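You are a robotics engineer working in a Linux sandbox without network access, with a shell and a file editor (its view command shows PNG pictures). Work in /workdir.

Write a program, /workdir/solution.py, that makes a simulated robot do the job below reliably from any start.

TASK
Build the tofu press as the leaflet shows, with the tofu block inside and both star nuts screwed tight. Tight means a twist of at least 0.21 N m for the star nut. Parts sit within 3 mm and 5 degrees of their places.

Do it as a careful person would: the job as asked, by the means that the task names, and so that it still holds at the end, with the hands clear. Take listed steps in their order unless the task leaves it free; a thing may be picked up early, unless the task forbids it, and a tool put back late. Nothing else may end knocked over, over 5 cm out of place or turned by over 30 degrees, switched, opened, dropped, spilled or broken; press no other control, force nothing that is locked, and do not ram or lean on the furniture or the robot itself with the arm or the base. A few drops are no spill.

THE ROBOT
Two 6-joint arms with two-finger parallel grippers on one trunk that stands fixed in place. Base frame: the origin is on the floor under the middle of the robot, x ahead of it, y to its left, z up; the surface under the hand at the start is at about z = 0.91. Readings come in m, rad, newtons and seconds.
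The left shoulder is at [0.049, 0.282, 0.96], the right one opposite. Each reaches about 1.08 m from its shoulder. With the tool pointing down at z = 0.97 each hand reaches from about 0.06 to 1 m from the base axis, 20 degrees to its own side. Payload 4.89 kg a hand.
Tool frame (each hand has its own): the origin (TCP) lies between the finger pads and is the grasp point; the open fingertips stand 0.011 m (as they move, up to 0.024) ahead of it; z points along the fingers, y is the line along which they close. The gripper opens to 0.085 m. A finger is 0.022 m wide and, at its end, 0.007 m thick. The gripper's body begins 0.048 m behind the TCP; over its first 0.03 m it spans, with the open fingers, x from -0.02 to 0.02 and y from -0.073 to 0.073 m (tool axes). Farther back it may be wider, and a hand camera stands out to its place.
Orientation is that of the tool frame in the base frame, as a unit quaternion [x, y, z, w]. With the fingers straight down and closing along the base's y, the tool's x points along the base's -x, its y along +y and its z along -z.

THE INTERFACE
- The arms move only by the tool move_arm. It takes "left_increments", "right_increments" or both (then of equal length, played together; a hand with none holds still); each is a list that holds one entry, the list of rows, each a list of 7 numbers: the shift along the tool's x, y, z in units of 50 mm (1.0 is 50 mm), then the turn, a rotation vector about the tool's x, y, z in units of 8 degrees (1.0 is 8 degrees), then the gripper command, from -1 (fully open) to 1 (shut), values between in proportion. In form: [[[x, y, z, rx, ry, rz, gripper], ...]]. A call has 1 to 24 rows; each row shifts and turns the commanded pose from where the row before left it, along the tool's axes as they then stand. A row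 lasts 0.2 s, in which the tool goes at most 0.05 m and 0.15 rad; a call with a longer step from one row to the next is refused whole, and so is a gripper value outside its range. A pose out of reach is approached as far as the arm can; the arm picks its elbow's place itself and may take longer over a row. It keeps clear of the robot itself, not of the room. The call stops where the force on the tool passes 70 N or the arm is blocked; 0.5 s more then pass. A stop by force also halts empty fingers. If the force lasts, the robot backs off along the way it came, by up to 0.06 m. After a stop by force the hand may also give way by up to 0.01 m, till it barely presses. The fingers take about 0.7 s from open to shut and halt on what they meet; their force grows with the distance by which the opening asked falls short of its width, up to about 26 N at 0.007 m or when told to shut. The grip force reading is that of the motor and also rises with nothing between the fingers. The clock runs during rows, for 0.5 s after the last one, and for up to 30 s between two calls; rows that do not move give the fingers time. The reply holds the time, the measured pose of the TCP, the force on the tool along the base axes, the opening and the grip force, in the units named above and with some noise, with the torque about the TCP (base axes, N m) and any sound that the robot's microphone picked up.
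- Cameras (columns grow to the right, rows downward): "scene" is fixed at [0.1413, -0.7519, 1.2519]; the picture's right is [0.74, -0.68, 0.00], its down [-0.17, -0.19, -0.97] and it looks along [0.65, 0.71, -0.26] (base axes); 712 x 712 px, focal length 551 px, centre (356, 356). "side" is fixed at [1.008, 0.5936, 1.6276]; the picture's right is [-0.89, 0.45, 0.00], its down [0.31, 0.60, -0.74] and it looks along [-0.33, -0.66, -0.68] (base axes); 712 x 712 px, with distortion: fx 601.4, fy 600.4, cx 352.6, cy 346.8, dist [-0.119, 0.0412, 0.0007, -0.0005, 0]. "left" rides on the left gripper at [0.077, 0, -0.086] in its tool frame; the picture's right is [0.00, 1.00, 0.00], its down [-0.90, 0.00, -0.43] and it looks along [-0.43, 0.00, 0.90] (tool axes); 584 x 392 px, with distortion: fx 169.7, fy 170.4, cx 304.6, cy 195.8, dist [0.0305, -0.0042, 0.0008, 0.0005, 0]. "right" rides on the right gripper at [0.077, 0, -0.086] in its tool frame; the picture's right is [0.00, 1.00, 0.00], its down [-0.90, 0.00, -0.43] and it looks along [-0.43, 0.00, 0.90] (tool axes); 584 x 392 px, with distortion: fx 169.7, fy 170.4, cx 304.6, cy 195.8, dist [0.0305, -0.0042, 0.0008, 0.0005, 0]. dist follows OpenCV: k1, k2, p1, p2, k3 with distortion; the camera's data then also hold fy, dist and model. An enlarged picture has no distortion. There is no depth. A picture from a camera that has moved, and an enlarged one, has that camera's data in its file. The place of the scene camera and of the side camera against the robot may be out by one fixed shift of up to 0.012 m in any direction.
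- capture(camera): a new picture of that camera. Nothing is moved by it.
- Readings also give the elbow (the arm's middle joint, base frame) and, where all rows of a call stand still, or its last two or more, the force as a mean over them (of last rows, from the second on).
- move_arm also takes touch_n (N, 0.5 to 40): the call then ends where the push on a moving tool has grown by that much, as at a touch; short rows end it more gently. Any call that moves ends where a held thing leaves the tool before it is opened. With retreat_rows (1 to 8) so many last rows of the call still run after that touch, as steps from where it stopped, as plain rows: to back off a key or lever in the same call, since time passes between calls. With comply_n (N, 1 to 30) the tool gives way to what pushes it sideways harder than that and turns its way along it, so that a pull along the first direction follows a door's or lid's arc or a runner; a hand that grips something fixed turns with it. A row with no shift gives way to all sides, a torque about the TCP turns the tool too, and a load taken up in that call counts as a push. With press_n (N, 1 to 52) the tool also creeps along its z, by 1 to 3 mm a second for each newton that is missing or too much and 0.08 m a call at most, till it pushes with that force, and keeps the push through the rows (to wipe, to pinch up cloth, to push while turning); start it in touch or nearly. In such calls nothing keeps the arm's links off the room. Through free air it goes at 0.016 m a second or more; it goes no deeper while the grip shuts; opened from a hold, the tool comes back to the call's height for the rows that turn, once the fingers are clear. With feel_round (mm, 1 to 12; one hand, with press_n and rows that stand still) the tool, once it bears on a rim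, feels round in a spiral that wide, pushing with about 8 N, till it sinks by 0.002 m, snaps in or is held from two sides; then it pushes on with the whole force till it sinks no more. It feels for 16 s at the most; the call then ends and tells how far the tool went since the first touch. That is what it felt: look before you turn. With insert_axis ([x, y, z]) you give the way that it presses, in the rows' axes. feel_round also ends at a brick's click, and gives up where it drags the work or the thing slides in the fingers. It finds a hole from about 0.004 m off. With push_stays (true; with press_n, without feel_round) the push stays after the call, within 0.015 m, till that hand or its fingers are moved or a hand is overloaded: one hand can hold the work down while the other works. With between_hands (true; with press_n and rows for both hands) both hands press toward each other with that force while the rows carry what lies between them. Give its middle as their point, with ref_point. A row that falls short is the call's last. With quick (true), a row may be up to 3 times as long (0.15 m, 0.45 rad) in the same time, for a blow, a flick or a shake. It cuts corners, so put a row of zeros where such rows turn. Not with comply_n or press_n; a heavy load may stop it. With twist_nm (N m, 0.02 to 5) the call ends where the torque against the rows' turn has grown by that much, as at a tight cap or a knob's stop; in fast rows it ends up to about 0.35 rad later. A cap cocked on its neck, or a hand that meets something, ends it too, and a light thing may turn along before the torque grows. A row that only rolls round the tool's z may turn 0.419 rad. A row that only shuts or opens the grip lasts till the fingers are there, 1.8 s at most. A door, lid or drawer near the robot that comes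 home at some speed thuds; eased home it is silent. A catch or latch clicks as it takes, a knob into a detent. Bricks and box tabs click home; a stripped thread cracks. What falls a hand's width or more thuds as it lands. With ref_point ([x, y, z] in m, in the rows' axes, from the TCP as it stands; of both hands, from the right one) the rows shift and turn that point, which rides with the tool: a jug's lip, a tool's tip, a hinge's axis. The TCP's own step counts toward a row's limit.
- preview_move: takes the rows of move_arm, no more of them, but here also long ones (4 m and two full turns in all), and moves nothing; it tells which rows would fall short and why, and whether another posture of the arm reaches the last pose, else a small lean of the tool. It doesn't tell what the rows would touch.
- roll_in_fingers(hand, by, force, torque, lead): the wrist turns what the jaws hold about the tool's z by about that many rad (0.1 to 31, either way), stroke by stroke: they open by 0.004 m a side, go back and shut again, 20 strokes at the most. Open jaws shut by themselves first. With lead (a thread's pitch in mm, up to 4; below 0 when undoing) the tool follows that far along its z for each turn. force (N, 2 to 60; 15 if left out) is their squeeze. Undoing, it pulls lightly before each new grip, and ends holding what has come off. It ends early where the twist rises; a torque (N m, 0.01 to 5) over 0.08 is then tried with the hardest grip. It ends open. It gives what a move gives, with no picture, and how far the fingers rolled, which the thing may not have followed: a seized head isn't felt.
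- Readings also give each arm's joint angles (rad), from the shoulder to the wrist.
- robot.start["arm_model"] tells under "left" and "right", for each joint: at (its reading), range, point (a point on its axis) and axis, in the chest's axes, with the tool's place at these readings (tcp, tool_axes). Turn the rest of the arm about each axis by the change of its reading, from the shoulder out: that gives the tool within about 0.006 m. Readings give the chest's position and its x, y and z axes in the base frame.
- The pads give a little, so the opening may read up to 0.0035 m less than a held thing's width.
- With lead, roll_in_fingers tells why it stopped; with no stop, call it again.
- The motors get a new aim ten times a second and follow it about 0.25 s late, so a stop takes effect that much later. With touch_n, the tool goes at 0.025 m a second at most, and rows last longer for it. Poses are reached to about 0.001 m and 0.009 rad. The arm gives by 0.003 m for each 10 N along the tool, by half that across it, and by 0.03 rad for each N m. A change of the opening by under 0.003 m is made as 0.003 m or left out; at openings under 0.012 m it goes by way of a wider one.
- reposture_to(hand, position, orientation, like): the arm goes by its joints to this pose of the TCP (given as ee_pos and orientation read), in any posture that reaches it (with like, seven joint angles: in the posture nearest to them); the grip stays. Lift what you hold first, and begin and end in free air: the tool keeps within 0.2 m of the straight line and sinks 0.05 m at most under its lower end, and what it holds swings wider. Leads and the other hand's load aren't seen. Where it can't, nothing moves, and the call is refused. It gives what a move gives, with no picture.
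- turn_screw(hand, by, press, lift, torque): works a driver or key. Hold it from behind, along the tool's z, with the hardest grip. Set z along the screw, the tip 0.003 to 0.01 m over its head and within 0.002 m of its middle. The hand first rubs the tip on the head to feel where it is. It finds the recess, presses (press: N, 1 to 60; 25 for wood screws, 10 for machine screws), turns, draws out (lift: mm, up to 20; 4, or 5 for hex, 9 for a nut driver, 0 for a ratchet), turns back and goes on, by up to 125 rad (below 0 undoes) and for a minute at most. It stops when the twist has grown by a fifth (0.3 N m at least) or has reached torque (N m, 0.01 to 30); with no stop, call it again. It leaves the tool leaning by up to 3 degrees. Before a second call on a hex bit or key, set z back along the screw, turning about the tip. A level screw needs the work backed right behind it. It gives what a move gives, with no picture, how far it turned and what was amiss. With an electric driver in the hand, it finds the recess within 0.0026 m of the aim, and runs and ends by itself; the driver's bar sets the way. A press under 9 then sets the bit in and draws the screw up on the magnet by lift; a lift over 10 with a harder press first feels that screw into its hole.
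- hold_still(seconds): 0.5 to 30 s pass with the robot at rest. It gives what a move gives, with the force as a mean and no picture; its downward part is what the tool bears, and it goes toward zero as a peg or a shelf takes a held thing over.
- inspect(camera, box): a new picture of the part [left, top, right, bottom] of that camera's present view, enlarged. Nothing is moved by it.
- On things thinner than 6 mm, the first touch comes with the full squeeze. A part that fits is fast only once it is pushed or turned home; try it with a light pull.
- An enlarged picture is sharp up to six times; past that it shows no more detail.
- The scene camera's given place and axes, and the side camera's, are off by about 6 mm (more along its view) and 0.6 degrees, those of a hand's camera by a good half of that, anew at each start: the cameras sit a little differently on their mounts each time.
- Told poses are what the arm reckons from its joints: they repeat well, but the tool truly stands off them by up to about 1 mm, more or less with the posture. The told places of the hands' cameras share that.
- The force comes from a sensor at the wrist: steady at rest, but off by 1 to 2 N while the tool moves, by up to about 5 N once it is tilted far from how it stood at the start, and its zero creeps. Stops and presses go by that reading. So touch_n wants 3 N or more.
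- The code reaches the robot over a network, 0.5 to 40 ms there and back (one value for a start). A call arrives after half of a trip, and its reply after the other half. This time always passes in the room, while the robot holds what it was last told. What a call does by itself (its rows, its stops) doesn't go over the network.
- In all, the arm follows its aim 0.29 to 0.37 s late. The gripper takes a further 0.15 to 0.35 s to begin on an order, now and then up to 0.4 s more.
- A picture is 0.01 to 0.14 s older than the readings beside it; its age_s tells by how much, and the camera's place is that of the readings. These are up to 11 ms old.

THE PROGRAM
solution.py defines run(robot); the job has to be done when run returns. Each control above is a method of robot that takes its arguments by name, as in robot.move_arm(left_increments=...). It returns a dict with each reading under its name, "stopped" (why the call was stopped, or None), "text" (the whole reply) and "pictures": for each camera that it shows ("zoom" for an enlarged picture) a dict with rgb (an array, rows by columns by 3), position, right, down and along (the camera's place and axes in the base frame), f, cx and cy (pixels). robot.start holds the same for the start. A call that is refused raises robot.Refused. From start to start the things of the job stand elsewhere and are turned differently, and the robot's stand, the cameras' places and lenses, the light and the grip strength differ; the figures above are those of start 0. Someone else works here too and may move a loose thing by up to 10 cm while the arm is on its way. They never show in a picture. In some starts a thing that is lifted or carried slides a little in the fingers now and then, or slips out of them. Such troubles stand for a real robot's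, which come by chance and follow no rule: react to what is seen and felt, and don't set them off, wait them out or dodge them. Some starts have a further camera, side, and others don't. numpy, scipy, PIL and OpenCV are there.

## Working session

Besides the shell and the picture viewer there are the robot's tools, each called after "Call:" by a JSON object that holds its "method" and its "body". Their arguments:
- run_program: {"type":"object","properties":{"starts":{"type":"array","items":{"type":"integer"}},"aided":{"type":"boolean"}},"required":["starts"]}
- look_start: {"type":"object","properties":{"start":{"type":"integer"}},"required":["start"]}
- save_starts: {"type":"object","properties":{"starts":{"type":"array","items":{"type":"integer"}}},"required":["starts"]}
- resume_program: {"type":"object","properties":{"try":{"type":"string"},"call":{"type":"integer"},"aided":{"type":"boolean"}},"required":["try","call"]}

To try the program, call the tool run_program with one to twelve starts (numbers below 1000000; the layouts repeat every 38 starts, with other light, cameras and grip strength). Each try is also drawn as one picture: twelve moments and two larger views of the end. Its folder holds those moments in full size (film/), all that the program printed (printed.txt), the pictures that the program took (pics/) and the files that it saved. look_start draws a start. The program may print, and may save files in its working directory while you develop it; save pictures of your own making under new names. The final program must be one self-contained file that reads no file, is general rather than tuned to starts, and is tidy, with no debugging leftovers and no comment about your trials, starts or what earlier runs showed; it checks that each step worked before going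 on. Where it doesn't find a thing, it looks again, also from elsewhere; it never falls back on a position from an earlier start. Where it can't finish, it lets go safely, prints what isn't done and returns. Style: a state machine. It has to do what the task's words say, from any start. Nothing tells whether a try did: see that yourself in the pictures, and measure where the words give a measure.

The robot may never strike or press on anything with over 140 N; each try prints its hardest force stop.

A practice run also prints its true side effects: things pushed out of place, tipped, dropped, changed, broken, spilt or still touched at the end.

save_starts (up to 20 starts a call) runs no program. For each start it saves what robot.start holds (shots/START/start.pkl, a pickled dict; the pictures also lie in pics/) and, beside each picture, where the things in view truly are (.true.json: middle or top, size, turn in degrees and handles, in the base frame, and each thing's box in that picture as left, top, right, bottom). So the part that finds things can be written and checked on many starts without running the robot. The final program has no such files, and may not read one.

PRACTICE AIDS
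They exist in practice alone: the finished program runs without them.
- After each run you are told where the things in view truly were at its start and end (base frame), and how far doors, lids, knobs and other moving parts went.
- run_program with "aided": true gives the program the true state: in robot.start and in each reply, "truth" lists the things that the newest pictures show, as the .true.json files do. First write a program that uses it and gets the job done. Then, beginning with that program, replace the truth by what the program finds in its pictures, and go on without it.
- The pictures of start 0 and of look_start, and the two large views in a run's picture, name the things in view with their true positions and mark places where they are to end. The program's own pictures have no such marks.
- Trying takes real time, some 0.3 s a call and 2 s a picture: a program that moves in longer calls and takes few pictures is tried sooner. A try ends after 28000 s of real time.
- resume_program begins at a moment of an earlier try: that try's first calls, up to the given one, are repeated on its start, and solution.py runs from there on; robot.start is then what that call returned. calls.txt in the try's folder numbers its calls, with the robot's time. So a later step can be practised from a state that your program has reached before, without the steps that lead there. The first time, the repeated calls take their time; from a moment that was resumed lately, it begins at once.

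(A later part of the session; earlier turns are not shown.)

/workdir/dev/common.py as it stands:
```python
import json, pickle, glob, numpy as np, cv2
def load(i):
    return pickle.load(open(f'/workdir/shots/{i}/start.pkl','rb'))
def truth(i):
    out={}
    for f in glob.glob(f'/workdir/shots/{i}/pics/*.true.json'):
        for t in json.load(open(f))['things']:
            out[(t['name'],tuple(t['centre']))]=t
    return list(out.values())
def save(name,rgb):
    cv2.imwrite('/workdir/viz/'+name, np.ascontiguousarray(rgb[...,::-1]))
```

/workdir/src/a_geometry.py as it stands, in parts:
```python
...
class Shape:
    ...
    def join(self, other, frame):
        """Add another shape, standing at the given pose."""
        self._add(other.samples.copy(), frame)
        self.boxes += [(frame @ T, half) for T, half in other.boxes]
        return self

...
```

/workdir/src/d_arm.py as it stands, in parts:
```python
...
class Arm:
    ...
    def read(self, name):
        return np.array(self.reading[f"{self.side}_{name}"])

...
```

View /workdir/viz/m1.png

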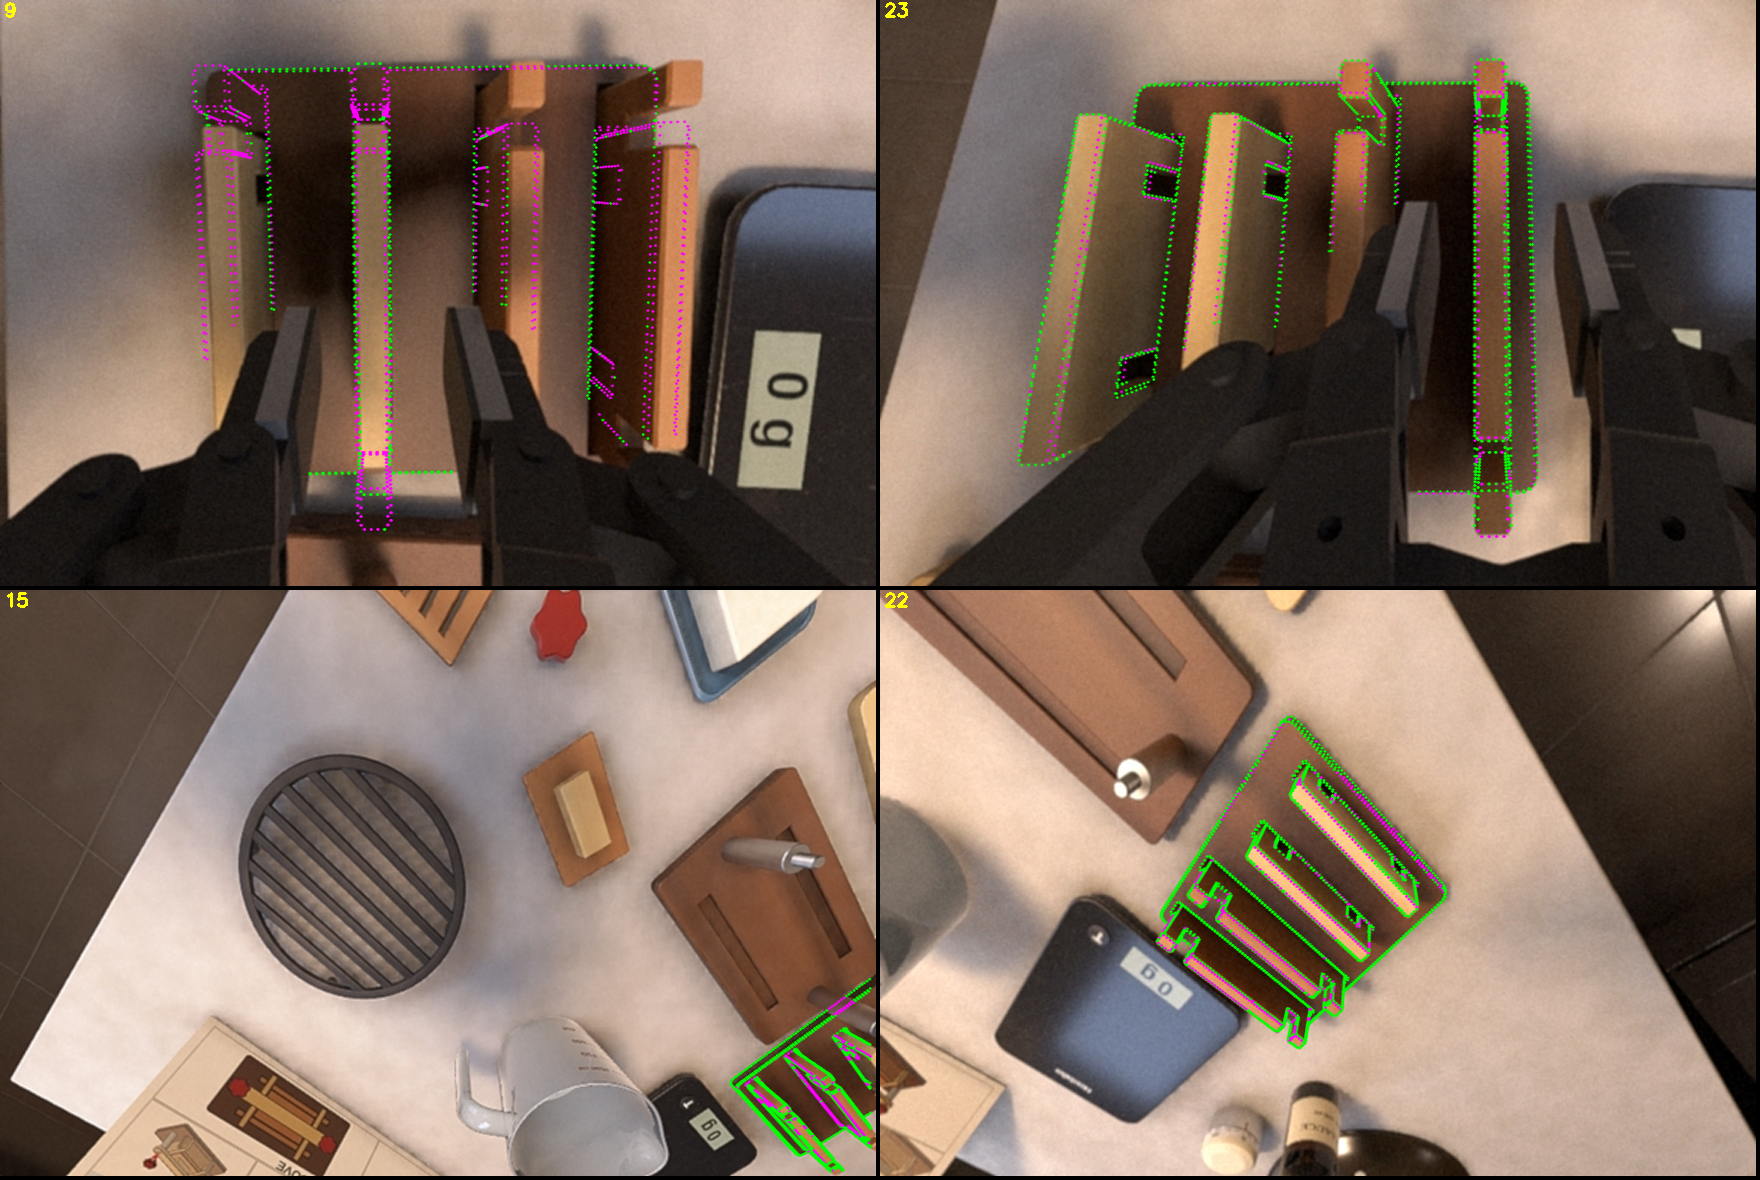

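View /workdir/viz/m.png

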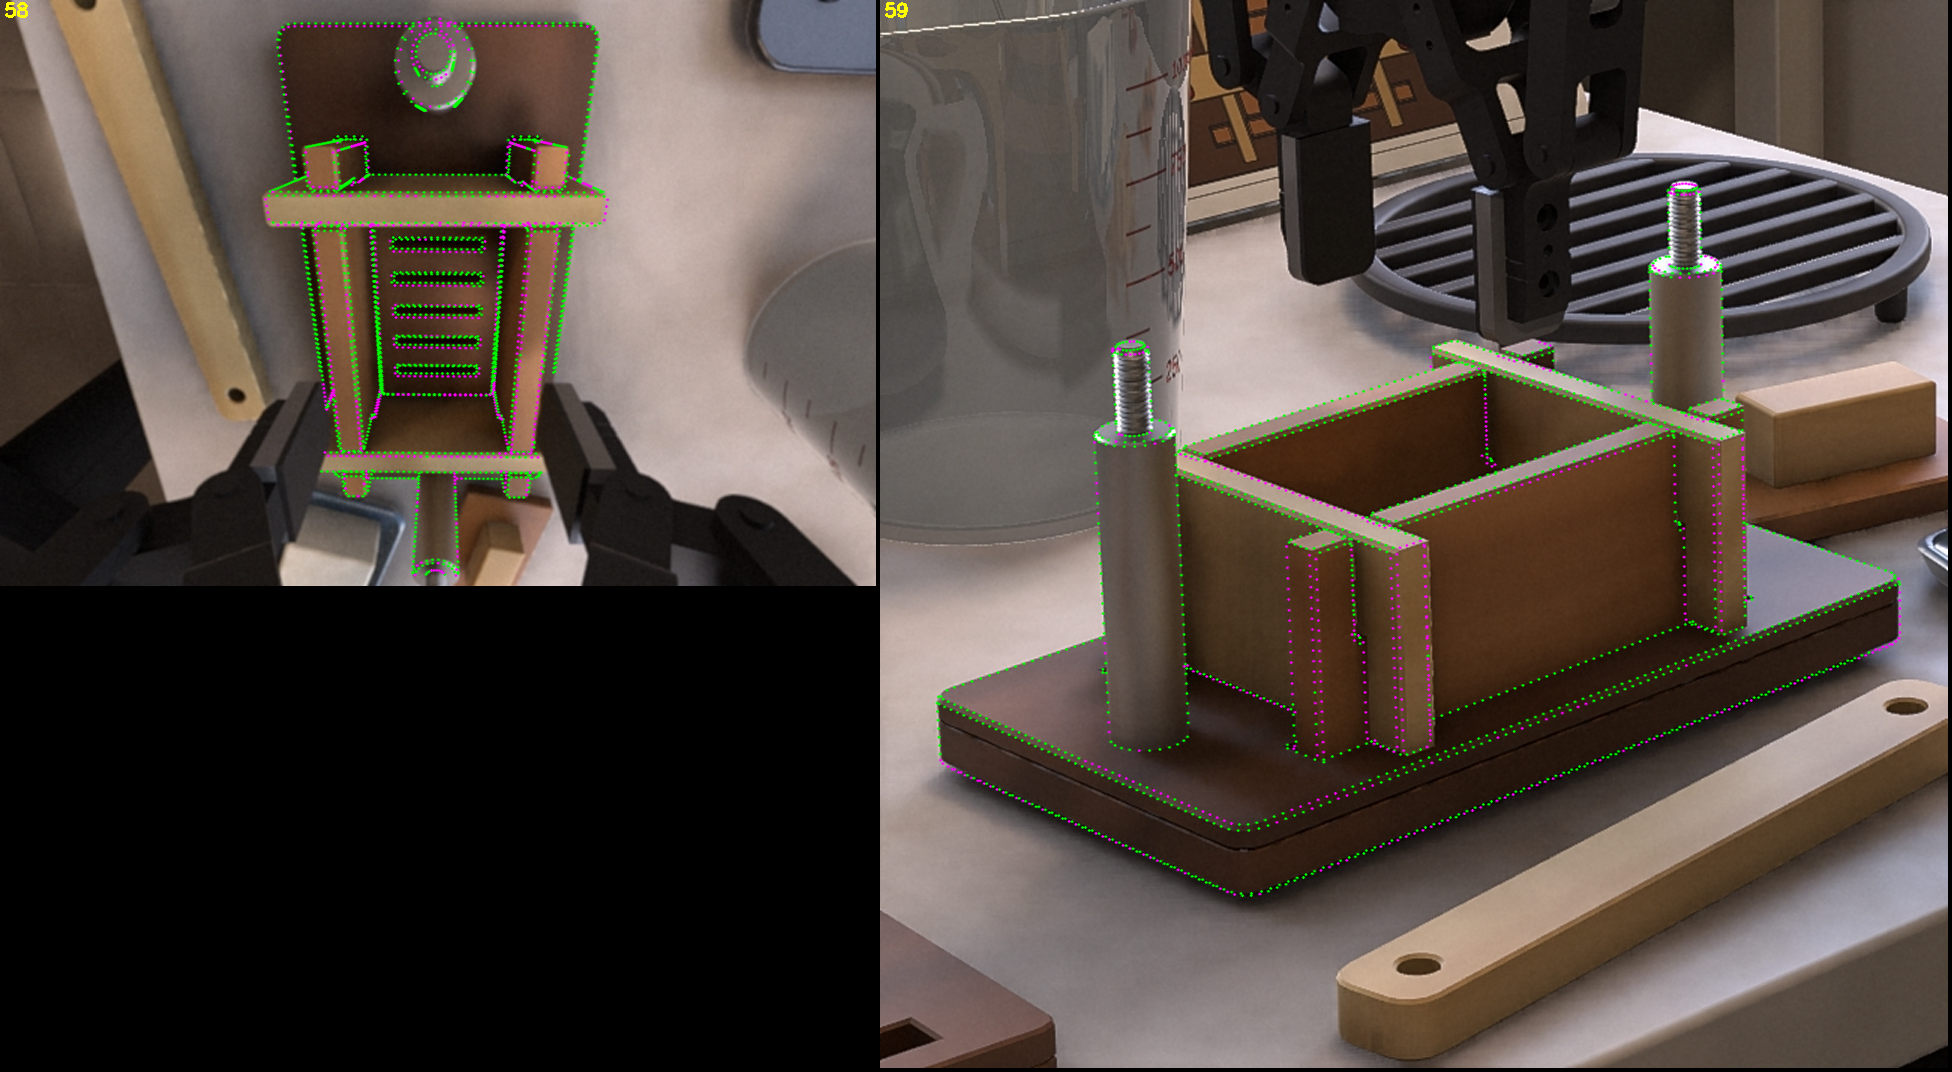

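```bash
cd /workdir; cat > dev/fstat.py <<'E'
import sys,glob,re,collections,numpy as np
D=collections.defaultdict(list)
for pat in sys.argv[1:]:
  for f in sorted(glob.glob(f'/workdir/runs/{pat}*/log.txt')):
    L=open(f).read().splitlines(); prev=None
    for l in L:
        m=re.search(r'\] +v([\d+]+) (\w+) ([a-z ]+) r(\d+) sup ([\d.]+) firm ([\d.]+) seen ([\d.]+)',l)
        if not m: continue
        key=(m[2],m[3]); row=(float(m[5]),float(m[6]),float(m[7]),f.split('/')[-2][4:].replace('start','')+':'+m[1])
        if m[2] in('observe','on_check'):
            if m[4]=='1': prev=row
            elif m[4]=='10' and prev: D[key].append(max(prev,row) if m[2]=='observe' else prev+(row[0]-prev[0],)); prev=None
        elif m[2] in('locate','watch'): D[key].append(row)
for k in sorted(D):
    v=sorted(D[k],key=lambda r:r[1]); a=np.array([r[:3] for r in v])
    print(k,len(v),'sup',np.percentile(a[:,0],[5,50]).round(2),'firm',np.percentile(a[:,1],[5,50]).round(2),'low',' '.join(f'{r[0]}/{r[1]}@{r[3]}' for r in v[:(12 if 'tofu' in k else 4)]), 'gain',np.sort([r[4] for r in v])[-3:].round(2) if k[0]=='on_check' else '')
E
python dev/fstat.py 031; python dev/pt.py 24
```

```text
('locate', 'bar') 12 sup [0.56 0.64] firm [0.48 0.61] low 0.52/0.44@27:75 0.59/0.52@24:88 0.63/0.59@1:71 0.64/0.59@29:72 gain 
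('locate', 'drain grid') 12 sup [0.72 0.81] firm [0.67 0.78] low 0.7/0.64@27:46 0.74/0.7@34:51 0.74/0.71@24:59 0.78/0.76@32:41 gain 
('locate', 'lid') 13 sup [0.69 0.78] firm [0.67 0.76] low 0.67/0.66@27:66 0.71/0.68@34:81 0.7/0.68@34:83 0.73/0.73@24:79 gain 
('locate', 'long board') 25 sup [0.58 0.74] firm [0.55 0.7 ] low 0.42/0.27@24:9 0.57/0.55@27:10 0.61/0.57@24:23 0.6/0.59@34:15 gain 
('locate', 'rack') 49 sup [0.58 0.72] firm [0.56 0.71] low 0.36/0.34@24:9 0.54/0.52@27:10 0.58/0.56@27:19 0.59/0.56@27:28 gain 
('locate', 'short board') 24 sup [0.49 0.78] firm [0.48 0.76] low 0.48/0.47@27:28 0.47/0.47@27:37 0.56/0.55@24:50 0.57/0.56@34:33 gain 
('locate', 'star nut') 24 sup [0.76 0.8 ] firm [0.74 0.77] low 0.74/0.71@34:110 0.76/0.74@27:89 0.79/0.75@24:102 0.78/0.76@1:80 gain 
('locate', 'tofu') 12 sup [0.59 0.76] firm [0.57 0.74] low 0.52/0.52@27:57 0.66/0.62@35:57 0.64/0.65@34:64 0.7/0.68@24:68 0.7/0.7@6:54 0.74/0.72@32:50 0.78/0.76@23:55 0.77/0.76@29:54 0.78/0.77@1:57 0.81/0.8@5:56 0.8/0.8@7:54 0.83/0.81@19:52 gain 
('observe', 'bar') 36 sup [0.6  0.67] firm [0.56 0.65] low 0.66/0.53@6:73+74 0.62/0.55@27:76+77 0.58/0.56@27:80+81 0.62/0.57@24:91+92 gain 
('observe', 'drain grid') 37 sup [0.73 0.79] firm [0.6  0.71] low 0.63/0.45@27:47+48 0.73/0.54@1:49+50 0.73/0.62@34:54+55 0.73/0.63@24:62+63 gain 
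('observe', 'lid') 36 sup [0.67 0.74] firm [0.62 0.7 ] low 0.65/0.54@34:84+85 0.63/0.58@34:88+89 0.7/0.63@34:86+87 0.71/0.64@27:67+68 gain 
('observe', 'long board') 69 sup [0.67 0.75] firm [0.61 0.71] low 0.74/0.43@19:12+13 0.67/0.61@34:20+21 0.67/0.61@34:27+28 0.66/0.61@34:29+30 gain 
('observe', 'short board') 69 sup [0.7  0.77] firm [0.62 0.74] low 0.73/0.56@24:55+56 0.69/0.59@27:42+43 0.68/0.6@34:47+48 0.72/0.61@24:46+47 gain 
('observe', 'star nut') 48 sup [0.6  0.69] firm [0.53 0.64] low 0.53/0.47@27:90+91 0.65/0.5@32:100+101 0.58/0.53@24:103+104 0.61/0.53@34:108+109 gain 
('observe', 'tofu') 44 sup [0.37 0.62] firm [0.26 0.59] low 0.4/0.17@32:61+62 0.4/0.25@32:59+60 0.34/0.25@34:65+66 0.39/0.3@32:75+76 0.37/0.3@34:67+68 0.46/0.32@32:71+72 0.47/0.35@32:69+70 0.37/0.37@32:55+56 0.37/0.37@34:69+70 0.42/0.38@32:57+58 0.44/0.39@32:67+68 0.42/0.4@32:53+54 gain 
('on_check', 'bar') 12 sup [0.59 0.66] firm [0.57 0.64] low 0.59/0.57@27:82+83 0.61/0.57@34:103+104 0.58/0.57@35:82+83 0.61/0.59@24:95+96 gain [0.02 0.04 0.05]
('on_check', 'drain grid') 12 sup [0.6  0.69] firm [0.55 0.66] low 0.6/0.54@34:58+59 0.6/0.55@27:55+56 0.69/0.62@6:52+53 0.64/0.63@24:66+67 gain [0.01 0.03 0.03]
('on_check', 'lid') 12 sup [0.4  0.72] firm [0.36 0.72] low 0.37/0.35@34:90+91 0.43/0.37@1:69+70 0.42/0.38@7:66+67 0.72/0.69@24:86+87 gain [0.   0.01 0.07]
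('on_check', 'long board') 23 sup [0.67 0.73] firm [0.63 0.71] low 0.67/0.61@24:30+31 0.68/0.63@34:22+23 0.67/0.64@27:17+18 0.68/0.64@34:31+32 gain [0.   0.   0.01]
('on_check', 'short board') 23 sup [0.69 0.77] firm [0.58 0.72] low 0.67/0.57@34:49+50 0.71/0.58@24:48+49 0.7/0.58@27:44+45 0.75/0.6@24:57+58 gain [0.01 0.01 0.02]
('on_check', 'tofu') 10 sup [0.48 0.74] firm [0.42 0.65] low 0.39/0.38@34:75+76 0.59/0.47@5:63+64 0.64/0.49@32:79+80 0.66/0.62@24:77+78 0.73/0.64@29:61+62 0.75/0.66@23:62+63 0.74/0.67@19:59+60 0.74/0.67@35:64+65 0.75/0.7@27:64+65 0.78/0.71@6:61+62 gain [0.01 0.11 0.17]
('watch', 'base') 431 sup [0.58 0.69] firm [0.56 0.68] low 0.55/0.49@34:47 0.6/0.5@34:113 0.56/0.51@34:108 0.59/0.51@34:111 gain 
24 10s [PULL rack [-15.   2.] -12 by l 7s] lo:l30/2 lo:l20/0 sh:l30/4 sh:l30/4 dr:l0/4 to:l0/2 li:l0/1 ba:l0/0 st:l0/0 st:l0/0
```

```bash
cd /workdir; python dev/x3a.py | cut -c1-100 | awk '{printf "%s; ", $0} END {print ""}' | sed 's/share //g; s/ board//g'; python - <<'E'
import pickle,glob
for f in sorted(glob.glob('/workdir/runs/031_*/data.pkl')):
    for d in pickle.load(open(f,'rb')): print(f.split('/')[-2],d['step'],d['kind'],d['views'])
E
```

```text
0 10 4 drain grid 0.96 z 24 tilt 0 foot 20 away 2; 1 10 5 tofu 0.21 z 21 tilt 0 foot 5 away 12; 2 10 6 lid 0.83 z 45 tilt 0 foot 29 away 2; 3 10 7 bar 0.15 z 7 tilt 0 foot 0 away 1; 4 10 8 star nut 0.51 z 13 tilt 60 foot -12 away 57; 5 10 9 star nut 0.14 z 11 tilt 180 foot 0 away 39; 6 11 6 lid 0.13 z 16 tilt 0 foot 0 away 2; 7 11 7 bar 0.50 z 7 tilt 0 foot 0 away 71; 8 11 8 star nut 0.60 z 31 tilt 0 foot 20 away 63; 9 11 9 star nut 0.03 z 11 tilt 180 foot 0 away 60; 10 12 0 long 0.25 z 37 tilt 15 foot 5 away 79; 11 12 1 long 0.95 z 16 tilt 115 foot 0 away 44; 12 12 2 short 0.19 z 18 tilt 90 foot 13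 away 29; 13 12 3 short 0.18 z 28 tilt 90 foot 23 away 15; 14 12 8 star nut 0.35 z 13 tilt 60 foot -5 away 148; 15 12 9 star nut 0.23 z 13 tilt 60 foot -5 away 41; 16 13 2 short 0.86 z 44 tilt 28 foot 20 away 25; 17 13 3 short 0.86 z 62 tilt 90 foot 19 away 35; 18 13 5 tofu 0.81 z 21 tilt 0 foot 5 away 193; 19 13 6 lid 0.26 z 16 tilt 0 foot 0 away 9; 20 16 0 long 0.57 z 5 tilt 90 foot 0 away 73; 21 16 1 long 0.43 z 46 tilt 4 foot 13 away 59; 22 16 2 short 0.09 z 30 tilt 14 foot 5 away 5; 23 16 3 short 0.35 z 18 tilt 90 foot 13 away 90; 24 16 7 bar 0.62 z 27 tilt 0 foot 20 away 53; 25 16 8 star nut 0.02 z 11 tilt 180 foot 0 away 39; 26 16 9 star nut 0.87 z 35 tilt 90 foot 13 away 26; 27 17 2 short 0.85 z 69 tilt 33 foot 20 away 21; 28 17 3 short 0.16 z 14 tilt 112 foot 0 away 50; 29 17 4 drain grid 0.56 z 35 tilt 12 foot 20 away 64; 30 17 5 tofu 0.37 z 25 tilt 4 foot 5 away 90; 31 17 8 star nut 0.21 z 15 tilt 90 foot 0 away 43; 32 20 0 long 0.28 z 41 tilt 0 foot 13 away 71; 33 20 1 long 0.46 z 47 tilt 7 foot 12 away 79; 34 20 2 short 0.12 z 23 tilt 73 foot 10 away 36; 35 20 7 bar 0.52 z 7 tilt 0 foot 0 away 53; 36 20 8 star nut 0.41 z 11 tilt 0 foot 0 away 76; 37 20 9 star nut 0.07 z 11 tilt 180 foot 0 away 67; 38 26 4 drain grid 0.49 z 36 tilt 0 foot 31 away 46; 39 26 5 tofu 0.23 z 21 tilt 0 foot 5 away 10; 40 26 7 bar 0.07 z 7 tilt 0 foot 0 away 10; 41 26 8 star nut 0.71 z 31 tilt 180 foot 20 away 77; 42 26 9 star nut 0.81 z 81 tilt 0 foot 70 away 36; 
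031_start1 5 tofu [58, 59, 60]
031_start19 3 short board [39, 40, 41]
031_start32 1 long board [19, 20, 21]
031_start34 4 drain grid [60, 61, 62]
031_start34 5 tofu [77, 78, 79]
031_start34 6 lid [92, 93, 94]
031_start7 5 tofu [55, 56, 57]
```

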